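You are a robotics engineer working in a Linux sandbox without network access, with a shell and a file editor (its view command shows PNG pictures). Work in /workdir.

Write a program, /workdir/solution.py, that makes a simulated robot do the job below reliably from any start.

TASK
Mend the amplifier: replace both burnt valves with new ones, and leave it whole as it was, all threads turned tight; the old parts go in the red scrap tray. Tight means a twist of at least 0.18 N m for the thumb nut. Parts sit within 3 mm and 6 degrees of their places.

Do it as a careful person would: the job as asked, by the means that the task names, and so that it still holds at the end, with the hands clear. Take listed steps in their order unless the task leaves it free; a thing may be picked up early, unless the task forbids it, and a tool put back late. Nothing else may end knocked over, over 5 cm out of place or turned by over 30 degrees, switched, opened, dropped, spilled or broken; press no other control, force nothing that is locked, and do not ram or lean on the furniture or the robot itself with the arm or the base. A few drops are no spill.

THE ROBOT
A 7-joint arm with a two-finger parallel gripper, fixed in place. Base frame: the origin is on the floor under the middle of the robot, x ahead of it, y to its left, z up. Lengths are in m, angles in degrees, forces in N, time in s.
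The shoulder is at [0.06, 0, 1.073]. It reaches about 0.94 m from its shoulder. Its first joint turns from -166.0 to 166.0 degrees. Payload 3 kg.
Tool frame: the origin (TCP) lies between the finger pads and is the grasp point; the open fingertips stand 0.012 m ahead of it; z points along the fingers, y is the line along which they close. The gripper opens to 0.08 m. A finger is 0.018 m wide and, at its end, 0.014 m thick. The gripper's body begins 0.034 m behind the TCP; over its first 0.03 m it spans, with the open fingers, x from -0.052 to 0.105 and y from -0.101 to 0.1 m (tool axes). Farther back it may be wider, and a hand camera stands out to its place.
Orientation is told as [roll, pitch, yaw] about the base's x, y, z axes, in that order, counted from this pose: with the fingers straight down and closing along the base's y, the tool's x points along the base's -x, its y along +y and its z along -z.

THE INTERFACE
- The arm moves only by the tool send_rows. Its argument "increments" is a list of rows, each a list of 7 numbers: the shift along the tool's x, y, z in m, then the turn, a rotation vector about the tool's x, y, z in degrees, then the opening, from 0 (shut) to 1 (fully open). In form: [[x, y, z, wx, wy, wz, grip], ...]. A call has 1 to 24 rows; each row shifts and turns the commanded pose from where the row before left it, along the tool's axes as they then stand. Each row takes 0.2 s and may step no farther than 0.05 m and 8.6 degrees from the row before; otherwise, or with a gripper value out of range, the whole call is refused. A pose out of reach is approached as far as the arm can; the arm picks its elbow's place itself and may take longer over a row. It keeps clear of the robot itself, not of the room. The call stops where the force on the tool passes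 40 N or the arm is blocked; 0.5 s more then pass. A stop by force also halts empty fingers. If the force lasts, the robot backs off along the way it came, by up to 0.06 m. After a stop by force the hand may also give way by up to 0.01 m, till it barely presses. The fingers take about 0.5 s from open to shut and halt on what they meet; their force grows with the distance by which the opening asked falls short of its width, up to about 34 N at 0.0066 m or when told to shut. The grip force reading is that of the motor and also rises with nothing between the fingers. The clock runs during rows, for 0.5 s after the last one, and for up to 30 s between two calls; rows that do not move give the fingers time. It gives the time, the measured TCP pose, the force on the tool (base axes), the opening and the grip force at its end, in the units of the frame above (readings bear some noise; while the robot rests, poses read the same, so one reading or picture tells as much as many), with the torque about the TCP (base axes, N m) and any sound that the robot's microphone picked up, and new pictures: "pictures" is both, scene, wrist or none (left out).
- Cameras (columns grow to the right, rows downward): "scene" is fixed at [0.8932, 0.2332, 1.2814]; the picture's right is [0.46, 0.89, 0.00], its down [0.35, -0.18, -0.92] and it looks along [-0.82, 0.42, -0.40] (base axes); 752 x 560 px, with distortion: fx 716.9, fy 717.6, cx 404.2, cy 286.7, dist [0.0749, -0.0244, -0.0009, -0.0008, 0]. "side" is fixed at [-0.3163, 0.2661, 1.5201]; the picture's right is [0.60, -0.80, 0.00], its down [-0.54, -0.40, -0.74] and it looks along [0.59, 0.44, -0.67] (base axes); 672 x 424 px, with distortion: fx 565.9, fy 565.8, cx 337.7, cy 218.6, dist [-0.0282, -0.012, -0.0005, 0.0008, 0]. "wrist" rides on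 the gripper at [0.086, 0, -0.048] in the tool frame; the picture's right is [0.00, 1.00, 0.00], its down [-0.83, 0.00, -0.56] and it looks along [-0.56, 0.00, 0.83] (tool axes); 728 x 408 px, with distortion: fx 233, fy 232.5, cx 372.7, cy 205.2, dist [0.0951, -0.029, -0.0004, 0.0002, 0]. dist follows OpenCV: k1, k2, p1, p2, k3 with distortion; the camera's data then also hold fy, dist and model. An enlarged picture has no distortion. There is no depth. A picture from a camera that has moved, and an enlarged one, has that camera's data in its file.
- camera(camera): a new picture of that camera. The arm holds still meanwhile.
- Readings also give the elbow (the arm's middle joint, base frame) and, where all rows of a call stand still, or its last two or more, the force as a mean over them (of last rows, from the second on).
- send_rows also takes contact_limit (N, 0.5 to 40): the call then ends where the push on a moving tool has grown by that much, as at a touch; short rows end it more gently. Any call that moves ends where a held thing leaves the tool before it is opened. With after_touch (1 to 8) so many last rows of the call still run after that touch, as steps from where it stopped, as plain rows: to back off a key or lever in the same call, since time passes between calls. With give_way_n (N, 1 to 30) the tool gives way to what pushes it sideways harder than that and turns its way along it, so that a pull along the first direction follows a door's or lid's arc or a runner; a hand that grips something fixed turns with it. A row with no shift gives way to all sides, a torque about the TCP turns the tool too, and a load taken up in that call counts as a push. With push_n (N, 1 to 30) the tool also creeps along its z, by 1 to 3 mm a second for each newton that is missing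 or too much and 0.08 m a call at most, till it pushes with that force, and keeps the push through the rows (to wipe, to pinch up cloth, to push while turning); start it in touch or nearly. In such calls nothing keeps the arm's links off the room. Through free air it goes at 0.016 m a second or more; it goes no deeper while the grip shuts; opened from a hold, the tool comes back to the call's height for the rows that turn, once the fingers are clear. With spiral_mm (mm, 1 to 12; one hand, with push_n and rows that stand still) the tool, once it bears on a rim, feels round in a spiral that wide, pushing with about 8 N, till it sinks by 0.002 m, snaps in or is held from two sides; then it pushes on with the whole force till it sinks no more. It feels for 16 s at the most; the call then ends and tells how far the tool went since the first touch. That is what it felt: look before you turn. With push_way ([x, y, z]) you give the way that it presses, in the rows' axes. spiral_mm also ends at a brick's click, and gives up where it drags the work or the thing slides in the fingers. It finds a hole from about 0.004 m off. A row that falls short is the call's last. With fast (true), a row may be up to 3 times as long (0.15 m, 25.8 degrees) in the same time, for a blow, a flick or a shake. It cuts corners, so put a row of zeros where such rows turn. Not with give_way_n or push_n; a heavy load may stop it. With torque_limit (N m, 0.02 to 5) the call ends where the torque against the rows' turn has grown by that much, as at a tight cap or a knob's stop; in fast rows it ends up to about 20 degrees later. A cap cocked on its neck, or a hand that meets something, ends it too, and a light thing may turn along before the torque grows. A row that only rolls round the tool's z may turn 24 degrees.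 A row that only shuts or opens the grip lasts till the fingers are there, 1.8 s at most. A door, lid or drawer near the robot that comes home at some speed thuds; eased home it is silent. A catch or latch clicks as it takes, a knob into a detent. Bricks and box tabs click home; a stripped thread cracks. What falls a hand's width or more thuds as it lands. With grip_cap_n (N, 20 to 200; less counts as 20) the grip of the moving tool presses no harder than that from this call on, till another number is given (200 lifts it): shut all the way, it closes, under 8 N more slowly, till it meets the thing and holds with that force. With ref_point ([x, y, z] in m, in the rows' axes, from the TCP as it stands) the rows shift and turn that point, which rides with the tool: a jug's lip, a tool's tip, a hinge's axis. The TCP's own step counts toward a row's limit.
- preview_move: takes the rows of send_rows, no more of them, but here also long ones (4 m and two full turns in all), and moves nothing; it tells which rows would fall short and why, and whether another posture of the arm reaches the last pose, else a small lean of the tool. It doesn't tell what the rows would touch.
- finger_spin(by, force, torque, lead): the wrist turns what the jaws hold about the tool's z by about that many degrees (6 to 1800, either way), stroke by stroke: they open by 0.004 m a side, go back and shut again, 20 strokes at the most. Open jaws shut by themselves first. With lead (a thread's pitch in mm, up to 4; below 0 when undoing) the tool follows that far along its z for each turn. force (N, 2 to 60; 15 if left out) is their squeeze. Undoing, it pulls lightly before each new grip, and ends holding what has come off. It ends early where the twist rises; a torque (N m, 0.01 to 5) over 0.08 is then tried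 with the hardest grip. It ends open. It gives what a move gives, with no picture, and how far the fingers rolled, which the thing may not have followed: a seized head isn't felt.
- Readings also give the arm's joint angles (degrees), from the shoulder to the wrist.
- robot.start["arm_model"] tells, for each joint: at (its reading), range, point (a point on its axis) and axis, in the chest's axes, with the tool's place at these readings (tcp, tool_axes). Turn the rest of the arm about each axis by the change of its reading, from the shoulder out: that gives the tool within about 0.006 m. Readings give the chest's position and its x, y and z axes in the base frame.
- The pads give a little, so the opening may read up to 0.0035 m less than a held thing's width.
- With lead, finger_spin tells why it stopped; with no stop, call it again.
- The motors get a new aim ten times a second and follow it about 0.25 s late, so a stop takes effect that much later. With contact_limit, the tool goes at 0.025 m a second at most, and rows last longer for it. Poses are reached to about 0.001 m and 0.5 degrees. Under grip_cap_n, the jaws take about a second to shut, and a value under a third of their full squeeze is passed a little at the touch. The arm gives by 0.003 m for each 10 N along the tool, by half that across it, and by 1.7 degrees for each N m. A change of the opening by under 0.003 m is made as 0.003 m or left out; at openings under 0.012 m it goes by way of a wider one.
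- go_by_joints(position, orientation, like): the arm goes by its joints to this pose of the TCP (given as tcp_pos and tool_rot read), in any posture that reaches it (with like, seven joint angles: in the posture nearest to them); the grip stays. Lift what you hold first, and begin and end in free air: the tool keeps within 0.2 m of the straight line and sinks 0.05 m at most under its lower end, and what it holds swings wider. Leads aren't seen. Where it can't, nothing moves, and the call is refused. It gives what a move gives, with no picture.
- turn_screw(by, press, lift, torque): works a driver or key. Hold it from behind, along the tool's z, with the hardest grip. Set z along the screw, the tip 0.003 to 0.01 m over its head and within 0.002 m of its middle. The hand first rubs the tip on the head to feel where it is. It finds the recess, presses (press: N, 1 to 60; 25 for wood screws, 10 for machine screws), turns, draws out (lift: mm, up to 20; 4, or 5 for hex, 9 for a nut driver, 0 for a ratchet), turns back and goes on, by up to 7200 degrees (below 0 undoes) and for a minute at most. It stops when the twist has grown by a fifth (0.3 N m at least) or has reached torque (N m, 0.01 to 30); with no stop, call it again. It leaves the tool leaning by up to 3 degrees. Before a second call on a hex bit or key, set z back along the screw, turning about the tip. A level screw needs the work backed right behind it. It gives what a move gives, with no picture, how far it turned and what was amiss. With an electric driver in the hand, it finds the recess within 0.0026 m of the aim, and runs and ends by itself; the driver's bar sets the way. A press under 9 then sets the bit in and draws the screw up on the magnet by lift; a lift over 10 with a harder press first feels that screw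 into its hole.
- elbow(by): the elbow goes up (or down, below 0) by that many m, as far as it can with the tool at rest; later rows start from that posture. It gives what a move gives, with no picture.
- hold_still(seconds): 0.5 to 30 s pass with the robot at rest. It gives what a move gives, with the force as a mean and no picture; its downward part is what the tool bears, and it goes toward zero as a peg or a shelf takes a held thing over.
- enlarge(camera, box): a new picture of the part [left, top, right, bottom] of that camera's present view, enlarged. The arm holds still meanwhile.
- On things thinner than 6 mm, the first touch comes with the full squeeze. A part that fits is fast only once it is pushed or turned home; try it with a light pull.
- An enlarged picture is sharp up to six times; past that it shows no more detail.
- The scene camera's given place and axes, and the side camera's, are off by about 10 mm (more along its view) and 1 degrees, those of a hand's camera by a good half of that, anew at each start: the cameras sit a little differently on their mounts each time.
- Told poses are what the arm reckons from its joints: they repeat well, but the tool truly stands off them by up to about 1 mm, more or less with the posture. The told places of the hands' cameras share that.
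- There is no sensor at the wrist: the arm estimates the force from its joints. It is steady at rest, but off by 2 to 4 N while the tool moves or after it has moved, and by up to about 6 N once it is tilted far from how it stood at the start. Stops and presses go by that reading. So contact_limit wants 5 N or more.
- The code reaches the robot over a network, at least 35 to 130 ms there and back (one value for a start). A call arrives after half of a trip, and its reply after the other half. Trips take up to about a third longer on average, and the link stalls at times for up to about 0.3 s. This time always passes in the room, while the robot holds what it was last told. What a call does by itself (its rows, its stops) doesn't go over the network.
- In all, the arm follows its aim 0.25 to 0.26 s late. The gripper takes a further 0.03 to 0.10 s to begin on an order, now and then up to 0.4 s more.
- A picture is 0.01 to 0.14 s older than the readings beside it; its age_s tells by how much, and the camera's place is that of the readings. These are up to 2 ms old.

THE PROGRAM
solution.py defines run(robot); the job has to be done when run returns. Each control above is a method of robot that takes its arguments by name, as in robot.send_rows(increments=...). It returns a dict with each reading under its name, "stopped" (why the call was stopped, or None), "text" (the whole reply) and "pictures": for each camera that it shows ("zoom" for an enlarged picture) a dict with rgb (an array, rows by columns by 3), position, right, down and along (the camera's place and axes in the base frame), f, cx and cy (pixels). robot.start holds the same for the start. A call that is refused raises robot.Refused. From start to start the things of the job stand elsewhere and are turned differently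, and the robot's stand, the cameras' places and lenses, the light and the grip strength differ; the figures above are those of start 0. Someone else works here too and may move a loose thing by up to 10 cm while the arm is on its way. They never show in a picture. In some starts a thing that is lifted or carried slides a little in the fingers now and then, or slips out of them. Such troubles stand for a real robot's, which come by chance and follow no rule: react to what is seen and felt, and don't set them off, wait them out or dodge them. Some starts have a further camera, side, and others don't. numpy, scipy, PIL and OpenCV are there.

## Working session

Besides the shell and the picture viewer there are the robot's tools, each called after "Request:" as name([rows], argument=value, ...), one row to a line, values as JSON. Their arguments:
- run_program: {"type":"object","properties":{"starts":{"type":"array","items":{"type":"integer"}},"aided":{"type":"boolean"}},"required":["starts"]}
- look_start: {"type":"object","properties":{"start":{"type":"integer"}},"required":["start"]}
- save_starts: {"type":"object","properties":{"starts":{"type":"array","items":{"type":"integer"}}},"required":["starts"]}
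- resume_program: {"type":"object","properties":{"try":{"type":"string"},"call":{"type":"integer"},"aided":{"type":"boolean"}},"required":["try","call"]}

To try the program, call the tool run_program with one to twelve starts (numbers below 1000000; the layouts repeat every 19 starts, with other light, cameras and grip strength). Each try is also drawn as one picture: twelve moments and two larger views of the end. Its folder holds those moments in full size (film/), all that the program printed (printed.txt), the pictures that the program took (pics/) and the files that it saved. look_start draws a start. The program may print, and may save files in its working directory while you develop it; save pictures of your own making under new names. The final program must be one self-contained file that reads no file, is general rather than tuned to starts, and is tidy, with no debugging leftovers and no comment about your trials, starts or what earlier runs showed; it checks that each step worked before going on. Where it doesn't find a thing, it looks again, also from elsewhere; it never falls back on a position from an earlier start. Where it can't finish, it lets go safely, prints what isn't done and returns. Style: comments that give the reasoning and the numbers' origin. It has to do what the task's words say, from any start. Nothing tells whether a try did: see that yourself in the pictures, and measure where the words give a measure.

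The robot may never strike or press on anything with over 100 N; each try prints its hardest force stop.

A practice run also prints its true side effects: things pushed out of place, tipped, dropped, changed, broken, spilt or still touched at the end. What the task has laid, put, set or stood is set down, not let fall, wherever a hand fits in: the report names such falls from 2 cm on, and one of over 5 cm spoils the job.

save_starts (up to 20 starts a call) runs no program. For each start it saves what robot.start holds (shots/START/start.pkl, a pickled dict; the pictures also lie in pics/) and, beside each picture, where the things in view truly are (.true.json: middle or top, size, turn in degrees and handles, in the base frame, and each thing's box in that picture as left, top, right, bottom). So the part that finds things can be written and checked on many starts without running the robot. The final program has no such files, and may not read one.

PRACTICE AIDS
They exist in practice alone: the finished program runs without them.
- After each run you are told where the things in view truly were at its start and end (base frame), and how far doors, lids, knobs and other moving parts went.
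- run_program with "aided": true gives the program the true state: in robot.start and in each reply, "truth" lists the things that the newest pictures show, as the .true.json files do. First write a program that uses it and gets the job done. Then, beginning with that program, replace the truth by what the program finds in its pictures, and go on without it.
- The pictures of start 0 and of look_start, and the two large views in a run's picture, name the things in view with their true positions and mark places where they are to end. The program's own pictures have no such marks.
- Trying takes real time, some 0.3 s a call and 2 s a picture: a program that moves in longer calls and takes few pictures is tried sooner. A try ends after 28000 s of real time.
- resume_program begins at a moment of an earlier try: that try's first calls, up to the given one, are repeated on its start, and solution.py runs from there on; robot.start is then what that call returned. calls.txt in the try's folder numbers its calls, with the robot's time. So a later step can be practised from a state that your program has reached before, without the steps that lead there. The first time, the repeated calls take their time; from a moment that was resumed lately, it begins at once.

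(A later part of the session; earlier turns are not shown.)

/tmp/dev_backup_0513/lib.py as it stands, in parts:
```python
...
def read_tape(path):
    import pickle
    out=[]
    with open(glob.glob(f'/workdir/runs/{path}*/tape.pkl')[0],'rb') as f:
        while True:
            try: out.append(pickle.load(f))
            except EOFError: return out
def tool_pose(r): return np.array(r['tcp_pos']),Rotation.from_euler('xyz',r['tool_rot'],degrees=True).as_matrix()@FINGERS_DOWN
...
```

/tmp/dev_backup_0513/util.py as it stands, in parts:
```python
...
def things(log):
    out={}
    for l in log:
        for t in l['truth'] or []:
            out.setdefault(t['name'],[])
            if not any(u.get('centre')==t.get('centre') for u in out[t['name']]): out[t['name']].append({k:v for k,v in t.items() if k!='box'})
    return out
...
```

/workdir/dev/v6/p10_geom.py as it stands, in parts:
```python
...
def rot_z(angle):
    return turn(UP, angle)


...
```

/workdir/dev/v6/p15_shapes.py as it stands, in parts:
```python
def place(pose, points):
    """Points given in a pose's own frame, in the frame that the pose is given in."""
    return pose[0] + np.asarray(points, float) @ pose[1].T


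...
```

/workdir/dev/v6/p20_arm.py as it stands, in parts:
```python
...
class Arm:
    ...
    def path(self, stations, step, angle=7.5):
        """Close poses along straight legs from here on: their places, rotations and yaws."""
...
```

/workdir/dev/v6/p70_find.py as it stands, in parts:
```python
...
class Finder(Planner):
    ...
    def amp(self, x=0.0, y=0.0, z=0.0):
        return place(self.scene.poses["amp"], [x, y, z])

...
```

```bash
cd /workdir/dev; cat pv; ls ../runs/047_start505/pics | head -60 | tr '\n' ' '; sed -n 135,330p p40_things.py
```

```text
#!/usr/bin/env python3
import sys,os; sys.path.insert(0,'/workdir/dev')
from lib import *
pics(sys.argv[1],[int(a) for a in sys.argv[2:]],int(os.environ.get('W',480)),int(os.environ.get('C',3)))
000_scene.json 000_scene.png 000_side.json 000_side.png 000_wrist.json 000_wrist.png 002_wrist.json 002_wrist.png 005_zoom.json 005_zoom.png 007_zoom.json 007_zoom.png 009_zoom.json 009_zoom.png 012_zoom.json 012_zoom.png 014_zoom.json 014_zoom.png 017_zoom.json 017_zoom.png 027_zoom.json 027_zoom.png 029_zoom.json 029_zoom.png 032_zoom.json 032_zoom.png 034_zoom.json 034_zoom.png 036_zoom.json 036_zoom.png 038_zoom.json 038_zoom.png 041_zoom.json 041_zoom.png 043_zoom.json 043_zoom.png 046_zoom.json 046_zoom.png 048_zoom.json 048_zoom.png 052_zoom.json 052_zoom.png 054_zoom.json 054_zoom.png 056_zoom.json 056_zoom.png 059_zoom.json 059_zoom.png 061_zoom.json 061_zoom.png 063_zoom.json 063_zoom.png 066_zoom.json 066_zoom.png 068_zoom.json 068_zoom.png 072_zoom.json 072_zoom.png 074_zoom.json 074_zoom.png 

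def whole_amp_outlines(eye):
    """The amplifier with its bar and nut on."""
    outlines = deck_outlines(eye)
    for part, z in ((bar_outlines, POST_TOP), (nut_face_outlines, NUT_SEAT)):
        for loop, contrast, *keep in part(eye - z * UP):
            outlines.append((loop + z * UP, contrast, *keep))
    return outlines


def assembled_solids(pose):
    valves = [valve_solids(lifted(pose, SOCKET_TOP, x)) for x in SOCKET_X]
    return (amp_solids(pose) + valves[0] + valves[1] + bar_solids(lifted(pose, POST_TOP))
            + nut_solids(lifted(pose, NUT_SEAT)))


def valve_outlines(eye):
    """The black base and spigot; the glass hardly shows against the wood."""
    base = silhouette(prism(ring(BASE_RADIUS, 0.0), BASE_HEIGHT), eye)
    spigot = silhouette(np.vstack([ring(0.004, 0.0), ring(0.004, 0.002 - SPIGOT_LENGTH),
                                   ring(0.002, -SPIGOT_LENGTH)]), eye)
    return [(base, DARKER), (spigot, DARKER, lambda p: (p[:, 2] < -0.007) & (eye[2] < 0.04))]


def dome_outline(eye):
    dome = np.vstack([ring(GLASS_RADIUS * np.cos(a), DOME_CENTRE + GLASS_RADIUS * np.sin(a))
                      for a in np.radians(range(-88, 90, 8))])
    return silhouette(dome, eye), None, lambda p: p[:, 2] > DOME_CENTRE


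def upright_outlines(eye):
    """A standing valve. Seen this steeply, its base mirrors the wood, but its shoulder stays grey."""
    return [(ring(BASE_RADIUS, BASE_HEIGHT), GREYER, lambda p: p[:, :2] @ unit(eye[:2]) > -0.006),
            (valve_outlines(eye)[0][0], DARKER, lambda p: p[:, 2] < BASE_HEIGHT / 2), dome_outline(eye)]


def held_outlines(eye):
    """A valve that sticks out of the fingers, against any background."""
    shoulder = ring(BASE_RADIUS, BASE_HEIGHT), None, lambda p: p[:, :2] @ eye[:2] > 0
    return [valve_outlines(eye)[0], shoulder, dome_outline(eye)]


def find_mark(view, pose, solids):
    """How clearly the white mark shows at each degree round a valve's base; NaN where it can't be seen.

    The mark is 12 degrees wide. Blue sets it off best from the black base and the wood that it mirrors.
    """
    points = place(pose, np.stack([ring(BASE_RADIUS, z, count=360) for z in np.linspace(0.005, 0.015, 7)]))
    colours, seen = view.read(view.project(points))
    seen &= view.sees(points.reshape(-1, 3), solids, margin=0.001).reshape(seen.shape)
    seen &= np.abs(wrap(np.arange(360) - heading(local(pose, view.pose()[0])))) < 75
    blue = np.sum(np.log(colours[..., 2] + 20) * seen, 0) / np.where(seen.sum(0) >= 3, seen.sum(0), np.nan)

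    def mean(first, last):
        return np.mean([np.roll(blue, -k) for k in range(first, last + 1)], 0)

    return mean(-6, 6) - np.maximum(mean(-15, -9), mean(9, 15))


def holder_outlines(eye):
    top = rounded_rectangle(*HOLDER_HALF, 0.0005, HOLDER_HEIGHT)
    return [(top, None)] + [(ring(HOLDER_HOLE, HOLDER_HEIGHT, x), DARKER) for x in HOLE_X]


def tray_outlines(eye):
    return [(silhouette(prism(rounded_rectangle(*TRAY_HALF, 0.012, 0.0), TRAY_HEIGHT), eye), REDDER)]


def card_outlines(eye):
    corners = [[0, 0, 0], [0, 0, CARD_LENGTH], [-CARD_WIDTH, 0, CARD_LENGTH], [-CARD_WIDTH, 0, 0]]
    return [(place(card_face(ORIGIN), corners), GREYER, lambda p: p[:, 2] < 0.05)]


# Patterns rate the places of a picture that is laid flat on a level; see search.

def frame_round(half_x, half_y, gap, width):
    inner = within(-half_x - gap, half_x + gap, -half_y - gap, half_y + gap)
    outer = within(-half_x - gap - width, half_x + gap + width, -half_y - gap - width, half_y + gap + width)
    return lambda x, y: outer(x, y) & ~inner(x, y)


def amp_pattern(colours):
    """Its two red arrows on the grey deck."""
    def arrow(x0, r0, r1):
        return lambda x, y: around(r0, r1, x0)(x, y - (ARROW_TIP + 2 * ARROW_BASE) / 3)

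    def score(mean, yaw):
        return np.minimum(*(mean(colours.red, arrow(x, 0, 0.003)) - mean(colours.red, arrow(x, 0.008, 0.012))
                            for x in SOCKET_X))
    return score


def bar_pattern(colours):
    """A brown strip with a hole at either end."""
    def holes(x, y):
        return np.hypot(np.abs(x) - SOCKET_X[1], y) < 0.007

    def body(x, y):
        return (within(-0.053, 0.053, -0.014, 0.014)(x, y) & (np.hypot(x, y) > 0.018)
                & (np.hypot(np.abs(x) - SOCKET_X[1], y) > 0.011))

    rim = frame_round(*BAR_HALF, 0.006, 0.008)
    return lambda mean, yaw: mean(colours.brown, body) - mean(colours.brown, rim) - mean(colours.brown, holes) / 2


def nut_pattern(colours):
    return lambda mean, yaw: mean(colours.brass, around(0.004, 0.011)) - mean(colours.brass, around(0.018, 0.026))


def tray_pattern(colours):
    inside, rim = frame_round(*TRAY_HALF, -0.016, 0.014), frame_round(*TRAY_HALF, 0.003, 0.014)
    return lambda mean, yaw: mean(colours.red, inside) - mean(colours.red, rim)


def burnt_pattern(colours):
    """A lying old valve: a black base, brown glass and a dome gone white."""
    black, brown = colours.grey * colours.dark, (1 - colours.grey) * (1 - colours.red) * colours.seen
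    return lambda mean, yaw: np.minimum.reduce([mean(black, within(0.002, 0.018, -0.010, 0.010)),
                                                mean(brown, within(0.026, 0.054, -0.009, 0.009)),
                                                mean(colours.grey * (1 - black), within(0.063, 0.070, -0.006, 0.006))])


def valve_pattern(colours):
    """A lying new valve: a black base and a darkish core, with little of the kind round them."""
    stuff = (1 - colours.wood) * (1 - colours.brown) * (1 - colours.red) * (1 - colours.pale) * colours.seen
    black = colours.grey * colours.dark
    rim = frame_round(0.040, BASE_RADIUS, 0.005, 0.008)

    def score(mean, yaw):
        body = np.minimum(mean(black, within(0.002, 0.018, -0.012, 0.012)),
                          mean(stuff, within(0.022, 0.064, -0.008, 0.008)))
        return body - mean(stuff, lambda x, y: rim(x - 0.030, y))
    return score


def holder_pattern(colours):
    """Wood on wood: it shows by its straight edges and its two holes, dark or with a valve in them."""
    gy, gx = np.gradient(cv2.GaussianBlur(colours.light, (0, 0), 0.7))
    strength, normal = ramp(np.hypot(gx, gy), 0.015, 0.06) * colours.seen, np.arctan2(gy, gx)
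    light = np.clip(colours.light - colours.wood_light, -0.7, 0.3)
    x1, y1 = HOLDER_HALF

    def score(mean, yaw):
        ends = strength * np.cos(2 * (normal - np.radians(yaw)))
        edges = (mean(ends, lambda x, y: within(x1 - 0.002, x1 + 0.002, -y1, y1)(np.abs(x), y))
                 - 2 * mean(ends, lambda x, y: within(-x1, x1, y1 - 0.002, y1 + 0.002)(x, np.abs(y)))) / 3
        holes = [mean(light, around(0.014, 0.020, x)) - mean(light, around(0, 0.009, x)) for x in HOLE_X]
        return (edges + sum(np.clip(hole, 0, 0.4) for hole in holes)) * mean(colours.wood, within(-x1, x1, -y1, y1))
    return score


def card_pattern(colours):
    """The right end of its foot: white behind, bench in front and beside."""
    white = colours.grey * (1 - colours.dark)

    def score(mean, yaw):
        behind = np.minimum(mean(white, within(-0.06, -0.002, 0.002, 0.012)),
                            mean(white, within(-0.012, -0.002, 0.002, 0.03)))
        in_front = mean(white, within(-0.06, 0.0, -0.014, -0.002))
        return behind - in_front - mean(white, within(0.004, 0.024, -0.01, 0.012))
    return score


LYING = rot_y(90.0)     # a valve on its side, dome toward x
# For each kind: pattern, its height over the thing's foot, its radius, the yaws to try, outlines.
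LOOKS = dict(amp=(amp_pattern, ARROW_TOP, 0.06, range(-45, 46, 3), deck_outlines),
             bar=(bar_pattern, BAR_THICKNESS, 0.08, range(0, 180, 6), bar_outlines),
             nut=(nut_pattern, NUT_HEIGHT, 0.03, [0], nut_outlines),
             tray=(tray_pattern, TRAY_HEIGHT, 0.135, range(0, 180, 5), tray_outlines),
             holder=(holder_pattern, HOLDER_HEIGHT, 0.076, range(0, 180, 3), holder_outlines),
             card=(card_pattern, 0.0, 0.065, range(-9, 10, 3), card_outlines),
             new=(valve_pattern, BASE_RADIUS, 0.09, range(0, 360, 8), valve_outlines),
             old=(burnt_pattern, BASE_RADIUS, 0.09, range(0, 360, 8), valve_outlines))


def spot(sort, view, ground, half, solids=(), count=1):
    """Likely poses of a kind of thing that rests on the level pose ground, within half of its origin."""
    pattern, height, radius, yaws, _ = LOOKS[sort]
    cell = 0.002 if sort != "tray" else 0.003
    reach_x, reach_y = np.broadcast_to(half, 2) + radius
    points = plane(ground, (-reach_x, reach_x), (-reach_y, reach_y), height, cell)
    rgb, seen = view.read_plane(points)
    if solids:
        coarse = points[::3, ::3]
        visible = view.sees(coarse.reshape(-1, 3) + 0.002 * UP, solids).reshape(coarse.shape[:2])
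        seen &= np.kron(visible, np.ones((3, 3), bool))[:seen.shape[0], :seen.shape[1]]
    found = []
    for score, point, yaw in search(points, cell, radius, pattern(Colours(rgb, seen)), yaws, count):
        R = ground[1] @ rot_z(yaw)
        found.append((score, (point, R @ LYING) if sort in ("new", "old") else (point - height * UP, R)))
    return found


def spot_tray(view):
    """Rough place of the largest red patch that is as large as the tray, or None."""
```

```bash
cd /workdir/dev; W=640 C=3 ./pv 047_start505 23 42 61 63 66 74
```

```text
Traceback (most recent call last):
  File "/workdir/dev/./pv", line 4, in <module>
    pics(sys.argv[1],[int(a) for a in sys.argv[2:]],int(os.environ.get('W',480)),int(os.environ.get('C',3)))
    ~~~~^^^^^^^^^^^^^^^^^^^^^^^^^^^^^^^^^^^^^^^^^^^^^^^^^^^^^^^^^^^^^^^^^^^^^^^^^^^^^^^^^^^^^^^^^^^^^^^^^^^^
  File "/workdir/dev/lib.py", line 84, in pics
    rgb=list(tape[n][2]['pictures'].values())[0]['rgb']; im=cv2.resize(rgb,(W,int(W*rgb.shape[0]/rgb.shape[1])),interpolation=cv2.INTER_AREA)
        ~~~~~~~~~~~~~~~~~~~~~~~~~~~~~~~~~~~~~^^^
IndexError: list index out of range
```

View /workdir/pics/a.png

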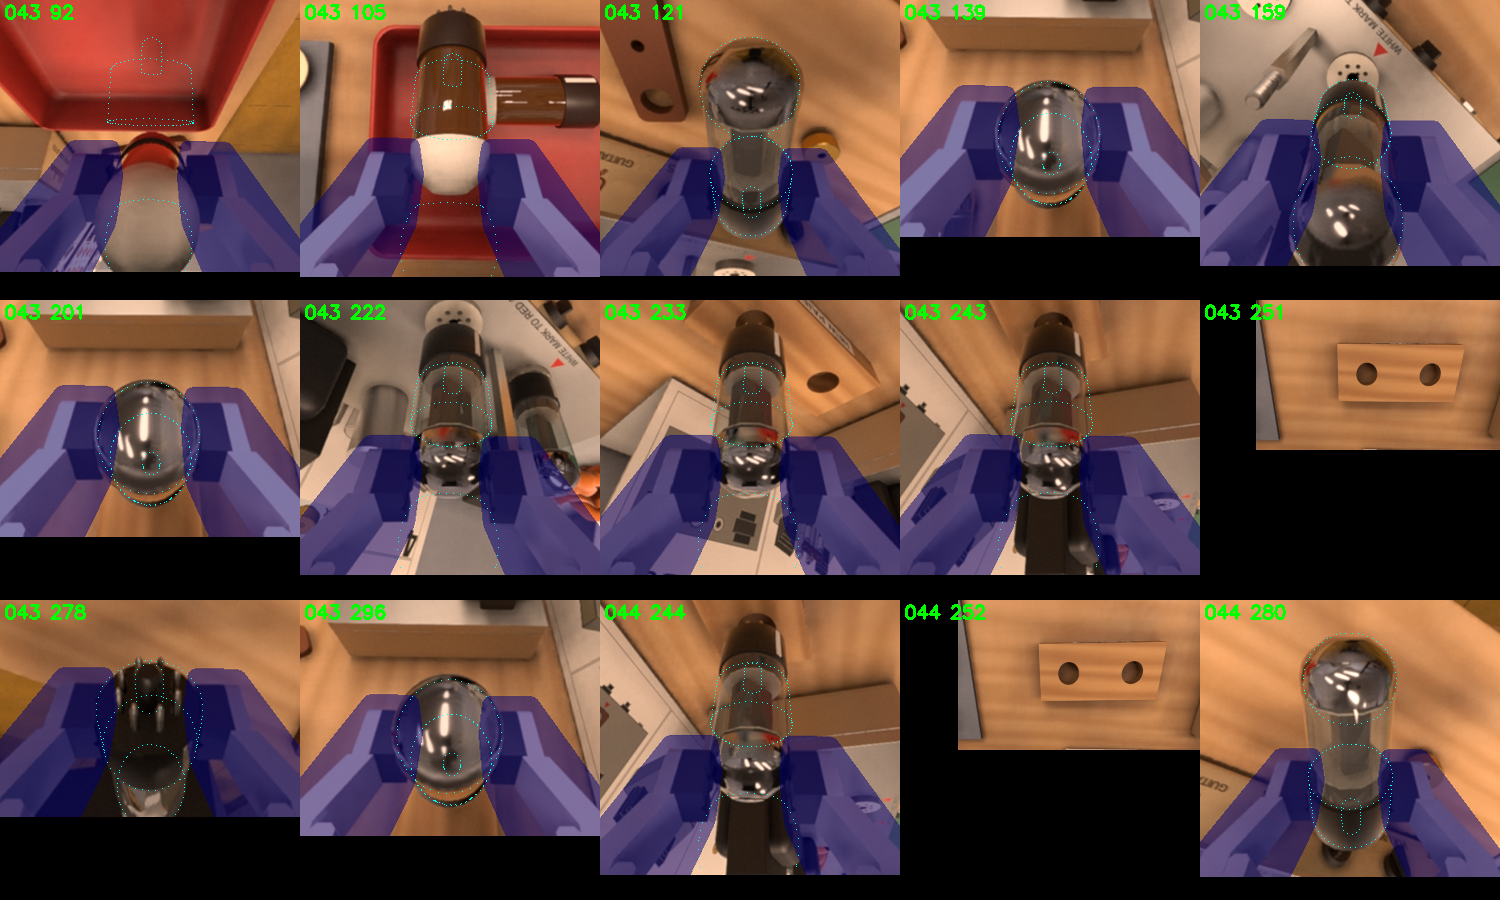

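```bash
cd /workdir/dev; ALL=1 W=60 ./lg 047_start505 20 75 | grep -n "enlarge\|camera" | cut -d' ' -f1-2 | tr '\n' ' '; W=640 C=3 ./pv 047_start505 23 42 62 64 66 240
```

```text
2:#21 enlarge 6:#23 enlarge 11:#25 enlarge 13:#27 enlarge 16:#29 enlarge 18:#31 enlarge 22:#33 enlarge 25:#35 enlarge 27:#37 enlarge 29:#39 enlarge 39:#42 enlarge 44:#44 enlarge 46:#46 enlarge 49:#48 enlarge 51:#50 enlarge 54:#52 enlarge 57:#54 enlarge 59:#56 enlarge 62:#59 enlarge 66:#61 enlarge 69:#64 enlarge 71:#66 enlarge 75:#68 enlarge 78:#70 enlarge 80:#72 enlarge 82:#74 enlarge Traceback (most recent call last):
  File "/workdir/dev/./pv", line 4, in <module>
    pics(sys.argv[1],[int(a) for a in sys.argv[2:]],int(os.environ.get('W',480)),int(os.environ.get('C',3)))
    ~~~~^^^^^^^^^^^^^^^^^^^^^^^^^^^^^^^^^^^^^^^^^^^^^^^^^^^^^^^^^^^^^^^^^^^^^^^^^^^^^^^^^^^^^^^^^^^^^^^^^^^^
  File "/workdir/dev/lib.py", line 84, in pics
    rgb=list(tape[n][2]['pictures'].values())[0]['rgb']; im=cv2.resize(rgb,(W,int(W*rgb.shape[0]/rgb.shape[1])),interpolation=cv2.INTER_AREA)
        ~~~~~~~~~~~~~~~~~~~~~~~~~~~~~~~~~~~~~^^^
IndexError: list index out of range
```

```bash
cd /workdir/dev; W=640 C=3 ./pv 047_start505 23 42 61 64 66 240
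```

```text
(no output)
```

View /workdir/pics/a.png

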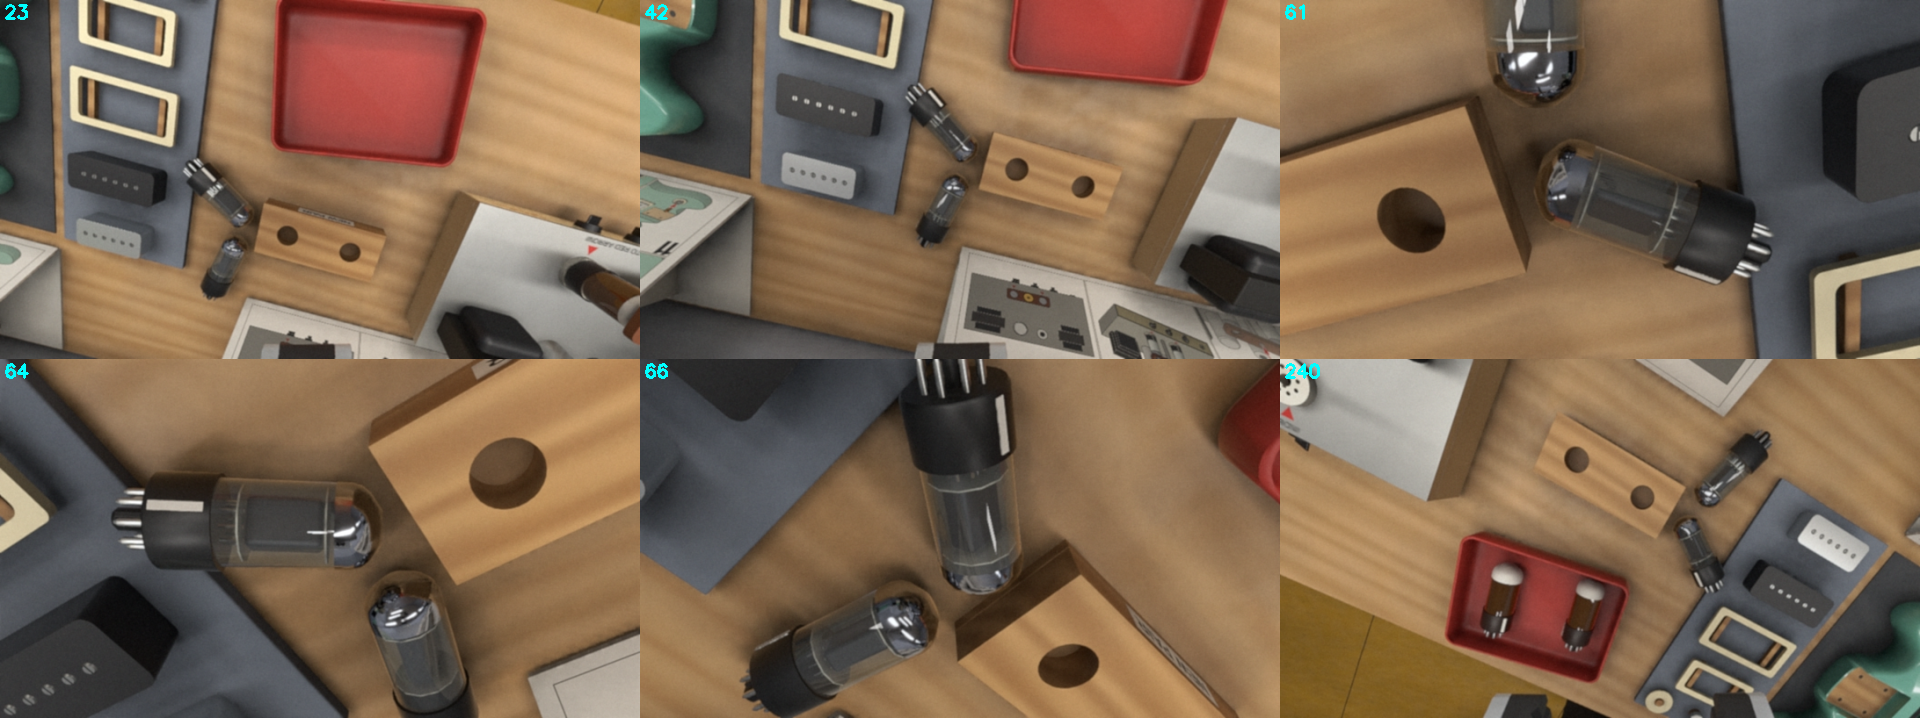

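```bash
cd /workdir/dev; cat lib.py | sed -n 1,100p; ls t*.py | tail -30 | tr '\n' ' '; sed -n '/^def hunt/,/^def /p;/^def search/,/^def /p' p30_vision.py
```

```text
import glob
exec(''.join(open(f).read() for f in sorted(glob.glob('/workdir/dev/p[0-8][0-9]_*.py'))))
import util, pickle, time, sys
def read_tape(path):
    import pickle
    out=[]
    with open(glob.glob(f'/workdir/runs/{path}*/tape.pkl')[0],'rb') as f:
        while True:
            try: out.append(pickle.load(f))
            except EOFError: return out
def tool_pose(r): return np.array(r['tcp_pos']),Rotation.from_euler('xyz',r['tool_rot'],degrees=True).as_matrix()@FINGERS_DOWN
def tape_views(tape,mount):
    out={}
    for n,(name,k,r) in enumerate(tape):
        if n and 'tcp_pos' in r and name not in('camera','enlarge'): last=r
        if name in('camera','enlarge'):
            pic=list(r['pictures'].values())[0]
            out[n]=View(pic,mount).without(list(place(tool_pose(last),finger_points(last['opening']))),0.003)
    return out
def tape_truth(tape):
    out={}
    for name,k,r in tape:
        for t in r.get('truth') or []:
            out.setdefault(t['name'],[])
            if not any(u.get('centre')==t.get('centre') for u in out[t['name']]): out[t['name']].append({k:v for k,v in t.items() if k!='box'})
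    return out
def overlay(view,pose,outlines,solids=(),reach=None,scale=1,im=None):
    if im is None:
        im=view.picture['rgb'].copy(); im[view.open==0]=im[view.open==0]//2+[0,0,60]
        im=cv2.resize(im,None,fx=scale,fy=scale,interpolation=cv2.INTER_CUBIC)
    for loop,*_ in outlines(local(pose,view.pose()[0])):
        pts=place(pose,subdivide(loop,0.002)); pts=pts[view.sees(pts,solids)]
        for u,v in (view.project(pts)+0.5)*scale-0.5:
            if 0<=u<im.shape[1]-1 and 0<=v<im.shape[0]-1: im[int(round(v)),int(round(u))]=(0,255,255)
    if reach:
        p,n,e,w=find_edges(view,pose,outlines,reach,solids,0.0)
        for (u,v),ww in zip((e+0.5)*scale-0.5,w):
            if ww>0.2 and 0<=u<im.shape[1]-1 and 0<=v<im.shape[0]-1: im[int(round(v)),int(round(u))]=(0,255,0)
    return im
import os
def calibrated(run):
    tape=read_tape(run); mount=np.zeros(6); V=list(tape_views(tape,mount).values()); T=tape_truth(tape)
    b=T['retainer bar'][0]; true=(np.array(b['centre'])-0.134*UP,rot_z(b['yaw']))
    fn=f'/tmp/cal_{run}.pkl'
    if os.path.exists(fn): amp,m=pickle.load(open(fn,'rb')); mount+=m
    else:
        amp,share=fit(V[1:7],whole_amp_outlines,true,[0.02,0.02,0.02,0.03,0.03,5],[0.014,0.01,0.006,0.003,0.002,0.0015,0.001],assembled_solids(true),True)
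        pickle.dump((amp,mount),open(fn,'wb'))
    return tape,V,T,amp
RUNS=['012_start%d'%i for i in (20,21,22,23,24,26,31,33,37)]+['011_start32']
def crop_overlay(view,pose,outlines,solids=(),half=0.06,W=360,centre=None,reach=None):
    c=place(pose,[0,0,0.029]) if centre is None else centre
    s=W/2/(half*view.scale(c)); im=overlay(view,pose,outlines,solids,reach,scale=s)
    u,v=((view.project(c)+0.5)*s).astype(int); u=int(np.clip(u,0,im.shape[1]));v=int(np.clip(v,0,im.shape[0]))
    return np.pad(im,((W//2,W//2),(W//2,W//2),(0,0)))[v:v+W,u:u+W]
def layout(i,clutter=True):
    P=pickle.load(open('/workdir/dev/layouts.pkl','rb'))[i]
    class R: start=pickle.load(open(f'/workdir/shots/{i}/start.pkl','rb'))
    m=Handler(R); m.scene.poses=P; amp=P['amp']
    if clutter:
        m.scene.clutter=[box(amp,[0.425,-0.2,0],[1.0,0.14,0.04]),box(amp,[-1,-0.22,0],[-0.19,0.4,0.04])]; m.scene.edge=-0.22
    return m
def draw_scene(m,extra=(),xr=(-0.2,0.5),yr=(-0.25,0.22),cell=0.001,z=0.016,text=''):
    amp=m.scene.poses['amp']; pts=plane(amp,xr,yr,z,cell); im=np.full(pts.shape[:2]+(3,),235,np.uint8)
    for s in m.scene.clutter: im[s(pts)<0]=(170,170,200)
    col=dict(amp=(120,120,120),tray=(220,40,40),holder=(200,150,80),card=(200,200,150),new=(30,30,120),old=(100,60,0),bar=(120,60,40),nut=(220,200,0))
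    for n,p in m.scene.poses.items():
        im[nearest(SOLIDS[kind(n)](p),pts)<0]=col[kind(n)]
        if kind(n) in('new','old'): im[nearest(SOLIDS[kind(n)](p),pts+0.05*UP)<0]=(0,160,255)
    r=np.linalg.norm((pts-m.kin.shoulder)[...,:2],axis=-1); im[np.abs(r-0.80)<cell/2]=(0,180,0)
    for points,c in extra:
        for x,y,_ in local(amp,points): cv2.circle(im,(int((x-xr[0])/cell),int((y-yr[0])/cell)),1,c,-1)
    im=im[::-1].copy(); cv2.putText(im,text,(4,18),0,0.6,(0,0,0),2); return im
_H={'np':np}; exec(open('/workdir/dev/tape.py').read().split('RESUME=None')[0],_H)
def say(*a,**k):
    print(*[np.round(x,4).tolist() if isinstance(x,(np.ndarray,np.floating,float)) else x for x in a])
VERBOSE=False
_H['_LOGFILE']='/tmp/replay_log.txt'
def replay(run,upto=10**6):
    return _H['Tape'](None,read_tape(run),upto,None)
def pics(run,ns,W=520,cols=3,fn='/workdir/pics/a.png'):
    tape=read_tape(run); ims=[]
    for n in ns:
        rgb=list(tape[n][2]['pictures'].values())[0]['rgb']; im=cv2.resize(rgb,(W,int(W*rgb.shape[0]/rgb.shape[1])),interpolation=cv2.INTER_AREA)
        cv2.putText(im,str(n),(4,18),0,0.6,(0,255,255),2); ims.append(im)
    util.save(fn,util.tile(ims,cols))
t64.py t7.py t70.py t71.py t72.py t8.py t80.py t81.py t82.py t83.py t84.py t85.py t86.py t87.py t88.py t89.py t9.py t90.py t91.py t92.py t93.py t94.py t95.py t96.py t97.py t98.py t99.py tape.py tmp_main.py tq.py def search(points, cell, radius, score, yaws, count=1, apart=0.02):
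    """The best places of a pattern on a grid, as (score, point, yaw against the grid's x).

    score(mean, yaw) rates all places at once; mean(image, shape) averages an image over the part of
    the pattern for which shape(x, y) is true.
    """
    n = int(radius / cell)
    x, y = np.meshgrid(np.arange(-n, n + 1) * cell, np.arange(-n, n + 1) * cell)
    best, best_yaw = np.full(points.shape[:2], -np.inf), np.zeros(points.shape[:2])
    for yaw in yaws:
        c, s = direction(yaw)[:2]

        def mean(image, shape):
            kernel = shape(c * x + s * y, c * y - s * x).astype(np.float32)
            return cv2.filter2D(np.float32(image), -1, kernel / kernel.sum(), borderType=cv2.BORDER_CONSTANT)

        rated = score(mean, yaw)
        best_yaw[rated > best] = yaw
        best = np.maximum(best, rated)
    best[:n], best[-n:], best[:, :n], best[:, -n:] = [-np.inf] * 4      # the pattern juts out there
    found = []
    for _ in range(count):
        at = np.unravel_index(np.argmax(best), best.shape)
        found.append((best[at], points[at], best_yaw[at]))
        best[np.linalg.norm(points - points[at], axis=-1) < apart] = -np.inf
    return found


def within(x0, x1, y0, y1):
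def hunt(views, outlines, pose, spread, solids):
    """Try many poses round a rough one, ever closer, for the most contrast across the outlines."""
    draws = np.random.default_rng(0).normal(size=(1000, 6))
    for width, shrink in ((0.003, 1.0), (0.002, 0.5), (0.001, 0.25), (0.0005, 0.1)):
        tries = np.vstack([np.zeros(6), draws * spread * shrink])
        p, R = pose[0] + tries[:, :3], from_rotvec(tries[:, 3:]) @ pose[1]
        score = np.zeros(len(tries))
        for view in views:
            size = max(1.0, width * view.scale(pose[0]))
            image = np.log(cv2.GaussianBlur(view.rgb, (0, 0), size / 2) + 20)
            for points, _, normal, contrast in trace(view, pose, outlines, solids, 0.003):
                pixels = view.project(p[:, None] + points @ R.transpose(0, 2, 1))
                (inside, seen), (outside, also) = (view.read(pixels + k * normal, image) for k in (-size, size))
                step = np.linalg.norm(inside - outside, axis=2) if contrast is None else (inside - outside) @ contrast
                score += np.where(seen & also, np.clip(step, -0.3, 0.8), 0.2).sum(1)
        pose = p[np.argmax(score)], R[np.argmax(score)]
    return pose


def find_edges(view, pose, outlines, reach, solids, extra):
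```

```bash
cd /workdir/runs; for d in 03[5-9]* 04[0-7]*; do [ -f $d/log.txt ] || continue; echo -n "$d: "; awk '/PLAN/{exit} /spot new|examine new/{print}' $d/log.txt | awk '/spot/{s=$4; l=$0; if (s>0.15) printf "s%.2f ", s} /examine/{ if ($0 !~ /, 5[23]\.[0-9]*\]/) printf "[e%.2f] ", $4}'; echo; done
```

```text
035_start200: s0.83 [e0.73] s0.81 [e0.70] 
035_start201: s0.95 [e0.66] s0.36 s0.29 s0.50 [e0.76] 
035_start202: s0.79 [e0.71] s0.72 [e0.83] 
035_start203: s0.91 [e0.74] s0.84 [e0.82] 
035_start204: s0.87 [e0.74] s0.46 [e0.64] 
035_start205: s0.87 [e0.73] s0.75 [e0.60] 
035_start206: s0.79 [e0.66] s0.78 [e0.78] 
035_start207: s0.80 [e0.82] s0.79 [e0.73] 
035_start208: s0.70 [e0.79] s0.91 [e0.69] 
035_start209: s0.86 [e0.73] s0.73 [e0.76] 
036_start210: s0.84 [e0.74] s0.69 [e0.69] 
036_start211: s0.87 [e0.72] s0.73 [e0.63] 
036_start212: s0.87 [e0.81] s0.80 [e0.74] 
036_start213: s0.76 [e0.67] s0.88 [e0.75] 
036_start214: s0.86 [e0.69] s0.70 [e0.80] 
036_start215: s0.92 [e0.75] s0.74 [e0.74] 
036_start216: s0.98 [e0.64] 
036_start217: s0.80 [e0.77] s0.54 [e0.71] 
036_start218: s0.81 [e0.64] s0.75 [e0.70] 
036_start220: s0.96 [e0.75] s0.27 s0.21 s0.20 s0.35 s0.22 s0.49 [e0.21] s0.36 s0.27 s0.38 s0.51 [e0.35] s0.50 [e0.67] s0.45 [e0.48] s0.55 [e0.77] 
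037_start210: s0.84 [e0.72] s0.68 [e0.70] 
037_start220: s0.96 [e0.75] s0.26 s0.20 s0.18 s0.34 s0.21 s0.49 [e0.27] s0.36 s0.27 s0.37 s0.52 [e0.49] s0.51 [e0.72] s0.48 [e0.74] s0.56 [e0.79] 
038_start300: s0.86 [e0.73] s0.78 [e0.74] 
038_start301: s0.80 [e0.67] s0.72 [e0.80] 
039_start302: s0.80 [e0.84] s0.73 [e0.70] 
039_start303: s0.71 [e0.84] s0.91 [e0.78] 
039_start304: s0.86 [e0.74] s0.66 [e0.70] 
039_start305: s0.86 [e0.69] s0.66 [e0.69] 
039_start306: s0.87 [e0.72] s0.75 [e0.61] 
039_start307: s0.96 [e0.79] s0.68 [e0.86] 
039_start308: s0.49 [e0.74] s0.16 s0.15 s0.35 s0.29 s0.26 s0.21 s0.19 s0.18 s0.18 s0.38 s0.28 s0.27 s0.24 s0.23 s0.19 s0.15 s0.41 [e0.27] s0.40 s0.39 s0.45 [e0.36] s0.39 s0.32 
039_start309: s0.90 [e0.62] s0.69 [e0.80] 
039_start310: 
039_start311: s0.45 [e0.78] 
043_start304: s0.85 [e0.79] s0.66 [e0.79] 
043_start308: s0.65 [e0.72] s0.16 s0.16 s0.93 [e0.80] 
043_start310: s0.89 [e0.67] s0.74 [e0.73] 
044_start310: s0.89 [e0.67] s0.74 [e0.73] 
045_start308: s0.65 [e0.75] s0.91 [e0.78] 
045_start310: s0.89 [e0.66] s0.73 [e0.71] 
046_start310: s0.89 [e0.67] s0.74 [e0.73] 
047_start435: s0.74 [e0.78] s0.62 [e0.75] 
047_start437: s0.83 [e0.72] s0.62 [e0.76] 
047_start444: s0.98 [e0.64] 
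047_start452: s0.84 [e0.70] s0.78 [e0.64] 
047_start453: s0.90 [e0.79] s0.77 [e0.68] 
047_start456: s0.88 [e0.77] s0.69 [e0.78] 
047_start500: s0.93 [e0.77] s0.81 [e0.72] 
047_start501: s0.97 [e0.57] 
047_start502: s0.78 [e0.77] s0.57 [e0.61] 
047_start503: s0.82 [e0.73] s0.69 [e0.72] 
047_start504: s0.81 [e0.78] s0.80 [e0.75] 
047_start505: s0.96 [e0.64] s0.38 s0.30 s0.30 s0.36 s0.21 s0.15 s0.50 [e0.33] s0.41 [e0.24] s0.38 s0.48 [e0.47] 
```

```bash
cd /workdir/dev; sed -n 1,125p p30_vision.py; sed -n '/def picture/,/def look/p' p50_motion.py; sed -n '/^class Scene/,/^class Mover/p' p50_motion.py
```

```text
# ---------------------------------------------------------------------------------------------
# Seeing: colour classes and templates find a thing, its edges in several views then measure it.
# ---------------------------------------------------------------------------------------------

MOUNT_DOUBT = [0.006] * 3 + [0.6] * 3       # the hand camera's error by the data sheet


class View:
    """A picture. mount is the camera's error (shift and turn in its own axes), shared by reference.

    gains on red, green and blue take out its colour cast; what is burnt out stays white.
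    """

    def __init__(self, picture, mount=None, gains=1.0):
        self.picture = picture
        self.rgb = np.minimum(picture["rgb"] * gains, 255 * np.min(gains)).astype(np.float32)
        axes = np.stack([picture["right"], picture["down"], picture["along"]], 1)
        self.told = np.array(picture["position"], float), Rotation.from_matrix(axes).as_matrix()
        self.mount = np.zeros(6) if mount is None else mount
        self.f = np.array([picture["f"], picture.get("fy", picture["f"])])
        self.centre = np.array([picture["cx"], picture["cy"]])
        self.dist = picture.get("dist")
        self.open = np.ones(self.rgb.shape[:2], np.uint8)

    def without(self, bodies, border):
        """The same view, blind where these convex bodies (sets of points) and a border round them are."""
        view = copy.copy(self)
        view.open = self.open.copy()
        for body in bodies:
            hull = cv2.convexHull(self.project(body).astype(np.int32))
            cv2.fillConvexPoly(view.open, hull, 0)
            cv2.polylines(view.open, [hull], True, 0, int(1 + 2 * border * self.scale(body.mean(0))))
        return view

    def pose(self, extra=0.0):
        error = self.mount + extra
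        return chain(self.told, (error[:3], from_rotvec(error[3:])))

    def project(self, points, extra=0.0):
        p = local(self.pose(extra), points)
        xy = np.clip(p[..., :2] / np.maximum(p[..., 2:], 1e-3), -4, 4)
        if self.dist is not None:
            k1, k2, p1, p2, k3 = self.dist
            x, y = xy[..., 0], xy[..., 1]
            r2 = np.minimum(x * x + y * y, 3.3)         # the lens model holds only inside the picture
            xy = xy * (1 + k1 * r2 + k2 * r2 ** 2 + k3 * r2 ** 3)[..., None] + np.stack(
                [2 * p1 * x * y + p2 * (r2 + 2 * x * x), p1 * (r2 + 2 * y * y) + 2 * p2 * x * y], -1)
        return self.centre + self.f * xy

    def scale(self, point):
        """Pixels to the metre at a point's distance."""
        return self.f[0] / max(local(self.pose(), point)[2], 0.03)

    def hit(self, pixel, z):
        """Where a pixel's ray meets the level z."""
        xy = (np.asarray(pixel, float) - self.centre) / self.f
        if self.dist is not None:
            xy = cv2.undistortPoints(xy.reshape(1, 1, 2), np.eye(3), np.array(self.dist))[0, 0]
        eye, axes = self.pose()
        ray = axes @ [*xy, 1.0]
        return eye + ray * (z - eye[2]) / min(ray[2], -1e-3)

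    def read(self, pixels, image=None):
        """Colours at a 2-d array of pixels, and whether the scene is in view there."""
        u, v = pixels.astype(np.float32).transpose(2, 0, 1)
        image = self.rgb if image is None else image
        return (cv2.remap(image, u, v, cv2.INTER_LINEAR, borderMode=cv2.BORDER_REPLICATE),
                cv2.remap(self.open, u, v, cv2.INTER_NEAREST) > 0)

    def read_plane(self, points):
        """Like read, for a grid of points; smoothed to the grid's spacing to take out the grain."""
        pixels = self.project(points)
        spacing = np.median(np.linalg.norm(np.diff(pixels, axis=1), axis=-1))
        return self.read(pixels, cv2.GaussianBlur(self.rgb, (0, 0), max(0.5, 0.4 * spacing)))

    def sees(self, points, solids, margin=-0.0005):
        """Whether the line of sight to each point misses the solids."""
        toward = unit(self.pose()[0] - points)
        steps = np.concatenate([np.arange(0.003, 0.04, 0.003), np.arange(0.04, 0.16, 0.008)])
        return nearest(solids, points[:, None] + steps[:, None] * toward[:, None]).min(1) > margin

    def balance(self, points):
        """The further gains that make a grey thing at these points look grey. Stronger tints are other things."""
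        colours, seen = self.read(self.project(points.reshape(1, -1, 3)))
        logs = np.log(colours[seen] + 1)
        tints = np.vstack([np.zeros(3), logs - logs.mean(1, keepdims=True)])
        return np.exp(-np.median(tints[np.abs(tints).max(1) < 0.2], axis=0))


def plane(pose, x_range, y_range, z, cell):
    """A level grid of points in a pose's frame; rows run along its y, columns along its x."""
    x, y = np.meshgrid(np.arange(*x_range, cell), np.arange(*y_range, cell))
    return place(pose, np.stack([x, y, np.full_like(x, z)], -1))


def ramp(value, zero, one):
    return np.clip((value - zero) / (one - zero), 0, 1).astype(np.float32)


class Colours:
    """Soft colour classes. They rest on ratios of the channels, which the light hardly changes.

    Typical (log red/green, log green/blue) once the cast is out: grey (0, 0), bench wood
    (0.21, 0.29), the bar (0.35, 0.2), brass (0.19, 0.64), the tray (0.76, 0.07).
    """

    def __init__(self, rgb, seen=True):
        logs = np.log(rgb + 8.0)
        rg, gb = logs[..., 0] - logs[..., 1], logs[..., 1] - logs[..., 2]
        warmth, hue, self.light = rg + gb, rg - gb, logs.mean(-1)
        woody = seen & (warmth > 0.25) & (warmth < 0.8) & (hue > -0.28) & (hue < 0.0)
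        wood_warmth, wood_hue, self.wood_light = (
            np.median(v[woody]) if woody.sum() > 50 else default
            for v, default in ((warmth, 0.53), (hue, -0.11), (self.light, np.median(self.light))))
        self.seen = seen
        hue, warmth = hue - wood_hue, warmth / wood_warmth
        self.red = ramp(hue, 0.35, 0.55) * ramp(gb, 0.4, 0.3) * seen
        self.brown = (ramp(hue, 0.08, 0.18) * ramp(hue, 0.6, 0.45)
                      * ramp(warmth, 0.3, 0.5) * ramp(warmth, 2.1, 1.7) * seen)
        self.brass = ramp(hue, -0.06, -0.18) * ramp(warmth, 0.45, 0.65) * seen
        self.wood = ramp(warmth, 0.45, 0.7) * ramp(np.abs(hue), 0.26, 0.16) * ramp(warmth, 2.0, 1.7) * seen
        self.grey = ramp(np.abs(warmth), 0.75, 0.45) * seen
        self.dark = ramp(self.light - self.wood_light, -0.35, -0.8) * seen
        self.pale = self.grey * ramp(self.light - self.wood_light, -0.2, 0.1)
    def picture(self, target=None, radius=0.0):
        """The hand camera's view; with a target, enlarged to that radius round it."""
        if target is None:
            view = View(self.robot.camera(camera="wrist")["pictures"]["wrist"], self.mount, self.gains)
        else:
            lens = self.lens_at(self.p, self.R)
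            pixels = lens.project(target + radius * np.vstack([np.eye(3), -np.eye(3)]) @ lens.pose()[1].T)
            size = np.array(lens.rgb.shape[1::-1])
            half = size / 2 * np.clip((np.ptp(pixels, axis=0) / size).max(), 1 / 6, 1)   # sharp up to 6 times
            centre = np.clip((pixels.min(0) + pixels.max(0)) / 2, half, size - half)
            reply = self.robot.enlarge(camera="wrist", box=[int(v) for v in (*(centre - half), *(centre + half))])
            view = View(reply["pictures"]["zoom"], self.mount, self.gains)
        # The picture's own told place is a millimetre off the TCP's; hand and eye have to agree.
        view.told = place((self.p, self.R), WRIST_CAMERA), view.told[1]
        return view.without(place((self.p, self.R), finger_points(self.opening)), 0.002)

    def held_pose(self):
        return chain((self.p, self.R), self.in_hand)

    def lens_at(self, p, R):
        """The hand camera as it would stand at a tool pose."""
        view = View(self.robot.start["pictures"]["wrist"], self.mount)
        view.told = chain((p, R), self.camera)
        return view

    def viewpoint(self, target, radius, distance, azimuth, elevation, yaw=None, lean=(0.0, 0.0, 0.0)):
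        """A pose that shows the target from about that side and the way there, or None.

        All figures are wishes; reach, obstacles and the picture's borders overrule them.
        """
        wish = direction(azimuth, elevation)
        ways = unit([wish + [x, y, 0] for x in np.arange(-3, 4) * 0.2 for y in np.arange(-3, 4) * 0.2])
        eyes = np.concatenate([target + ways * distance * k for k in (1.0, 1.25, 1.6)])
        eye_cost = np.concatenate([angle_between(ways, wish) / 10 + k for k in (0, 1.5, 4)])
        solids = self.scene.solids()
        sight = np.linspace(target + radius * unit(eyes - target), eyes, 25, axis=1)
        eye_cost[nearest(solids, sight).min(1) < 0] += 20
        outward = np.cross(-UP, unit((target - self.kin.shoulder) * [1, 1, 0]))
        leans = [(np.add(lean, k * outward), abs(k) / 12) for k in (0, 15, 30, 45, -15)]
        yaws = np.arange(0, 360, 15.0)
        easiest = self.kin.easiest_twist(target)
        wished_yaw = self.here()[6] if yaw is None else wrap(yaw, easiest)
        yaw_cost = np.abs(wrap(yaws, easiest) - wished_yaw) / (90 if yaw is None else 15)
        R = np.array([from_rotvec(w) @ down(a) for w, _ in leans for a in yaws])
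        cost = eye_cost[:, None] + np.concatenate([yaw_cost + c for _, c in leans])
        seen = np.einsum("ei,rij->erj", target - eyes, R @ self.camera[1])
        # The target belongs between the picture's top and the fingers, 40 and 22 degrees off its middle.
        spread = np.degrees(np.arctan(radius / np.linalg.norm(target - eyes, axis=1)))[:, None]
        row, column = (np.degrees(np.arctan2(seen[..., k], seen[..., 2])) for k in (1, 0))
        lowest = -12 if self.held else 22
        cost += (np.maximum(0, spread - 40 - row) + np.maximum(0, row + spread - lowest)) / 2 + (column / 25) ** 2
        order = np.argsort(cost, axis=None)[:1500]
        for batch in np.split(order, 30):
            e, r = np.unravel_index(batch, cost.shape)
            p = eyes[e] - R[r] @ self.camera[0]
            q, reached = self.kin.solve(p, R[r])
            gaps = self.clearances(p, R[r], q)
            usable = reached & (wrist_bend(q)[0] > 10) & (gaps > 0.02) & (self.tried(p, R[r]) < 0.5)
            for k in np.flatnonzero(usable)[:3]:
                way = self.route(self.goal_station(p[k], R[r[k]]))
                if way:
                    return p[k], R[r[k]], way
        return None

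    def tried(self, p, R):
        """For each pose, how often something went wrong at one that takes up about the same room."""
        count = np.zeros(len(p))
        for q, turned in self.failed:
            closing = 90 - np.abs(90 - angle_between(R[..., 1], turned[:, 1]))
            count += np.exp(-(np.linalg.norm(p - q, axis=1) / 0.03) ** 2 - (closing / 25) ** 2
                            - (angle_between(R[..., 2], turned[:, 2]) / 25) ** 2)
        return count

    def look(self, target, radius, distance=0.2, azimuth=0.0, elevation=90.0, **wishes):
class Scene:
    """Where things are. A thing's name is its kind, with a number if there are several."""

    def __init__(self):
        self.bench = BENCH_GUESS
        self.poses = {}
        self.frame = ORIGIN     # where the amplifier first stood
        self.edge = -np.inf     # of the bench's front, along that frame's y
        self.clutter = []       # solids for whatever else stands on the bench
        self.ignored = []       # things that are thought away, to see whether they are in the way

    def inboard(self, points):
        """How far points are behind the bench's front edge."""
        return local(self.frame, points)[..., 1] - self.edge

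    def solids(self, *without):
        solids = [lambda points: points[..., 2] - self.bench] if "bench" not in without else []
        for name, pose in self.poses.items():
            if name not in (*without, *self.ignored):
                solids += SOLIDS[kind(name)](pose)
        return solids + (self.clutter if "clutter" not in without else [])


class Mover(Arm):
```

```bash
cd /workdir/dev; cat > t110.py <<'EOF'
# collect survey wide views with the valves' measured poses
from lib import *
import re, ast
out=[]
for d in sorted(glob.glob('/workdir/runs/03[5-9]*')+glob.glob('/workdir/runs/04[0-7]*')):
    run=os.path.basename(d)
    if run[:3] in('044','046','040','041','042') or not os.path.exists(d+'/tape.pkl'): continue
    n=0; amp=None; gains=np.ones(3); right=None; things={}; valves=[]; planned=set()
    for line in open(d+'/log.txt'):
        if line.startswith('#'): n=int(line.split()[0][1:]); continue
        line=line.strip(); L=[np.array(ast.literal_eval(x)) for x in re.findall(r'\[[^\[\]]*\]',line)] if line.startswith(('calibrate','gains','examine')) else []
        w=line.split()
        if line.startswith('calibrate'): amp=L[0],rot_z(float(line.split('] ')[1].split()[0])); mount=L[1]
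        if line.startswith('gains'): gains=L[0]
        if line.startswith('spot tray') and right is None: right=n
        if line.startswith('PLAN new'): planned.add(w[2]) if not (run.endswith('505') and w[2]=='1' and n<200) else None
        if line.startswith('examine') and amp is not None:
            name=w[1]; share=float(w[3] if name in('new','old') else w[2]); yaw=float(w[-1])
            if name in('tray','holder','card') and name not in things and share>0.5: things[name]=(place(amp,L[0]/1000-[0,0,0.008]),amp[1]@rot_z(yaw))
            if name=='new' and w[2] not in planned and share>0.55 and L[0][2]<25 and all(np.linalg.norm(L[0]/1000-v[0])>0.02 for v in valves): valves.append((L[0]/1000,yaw))
    if right is None or not valves: continue
    tape=read_tape(run)
    try: r=tape[right][2]; pic=list(r['pictures'].values())[0]
    except Exception as e: print(run,'skip'); continue
    last=[t[2] for t in tape[:right] if t[0] not in('camera','enlarge') and 'tcp_pos' in t[2]][-1]
    out.append(dict(run=run,pic=pic,mount=mount,gains=gains,amp=amp,things=things,valves=valves,tool=tool_pose(last),opening=last['opening']))
    print(run,len(valves),list(things))
pickle.dump(out,open('/tmp/wide.pkl','wb'))
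EOF
./mk t110.py 2>&1 | tail -60 | awk '{printf "%s:%s ", $1,$2}'; cat mk
```

```text
047_start444:1 047_start452:2 047_start453:2 047_start456:2 047_start500:2 047_start501:1 047_start502:2 047_start503:2 047_start504:2 047_start505:2 035_start200:2 035_start201:2 035_start202:2 035_start203:2 035_start204:2 035_start205:2 035_start206:2 035_start207:2 035_start208:2 035_start209:2 036_start210:2 036_start211:2 036_start212:2 036_start213:2 036_start214:2 036_start215:2 036_start216:1 036_start217:2 036_start218:2 036_start220:2 037_start210:2 037_start220:2 038_start300:2 038_start301:2 039_start302:2 039_start303:2 039_start304:2 039_start305:2 039_start306:2 039_start307:2 039_start308:1 039_start309:2 039_start311:1 043_start304:2 043_start308:2 043_start310:2 045_start308:2 045_start310:2 047_start435:2 047_start437:2 047_start444:1 047_start452:2 047_start453:2 047_start456:2 047_start500:2 047_start501:1 047_start502:2 047_start503:2 047_start504:2 047_start505:2 #!/bin/bash
# mk SCRIPT args... : run on two cores, args dealt alternately
export OMP_NUM_THREADS=1 OPENBLAS_NUM_THREADS=1; s=$1; shift; a=(); b=(); k=0
for x in "$@"; do if ((k++%2)); then b+=($x); else a+=($x); fi; done
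python3 $s "${a[@]}" > /tmp/m0.txt 2>&1 & python3 $s "${b[@]}" > /tmp/m1.txt 2>&1; wait; cat /tmp/m0.txt /tmp/m1.txt
```

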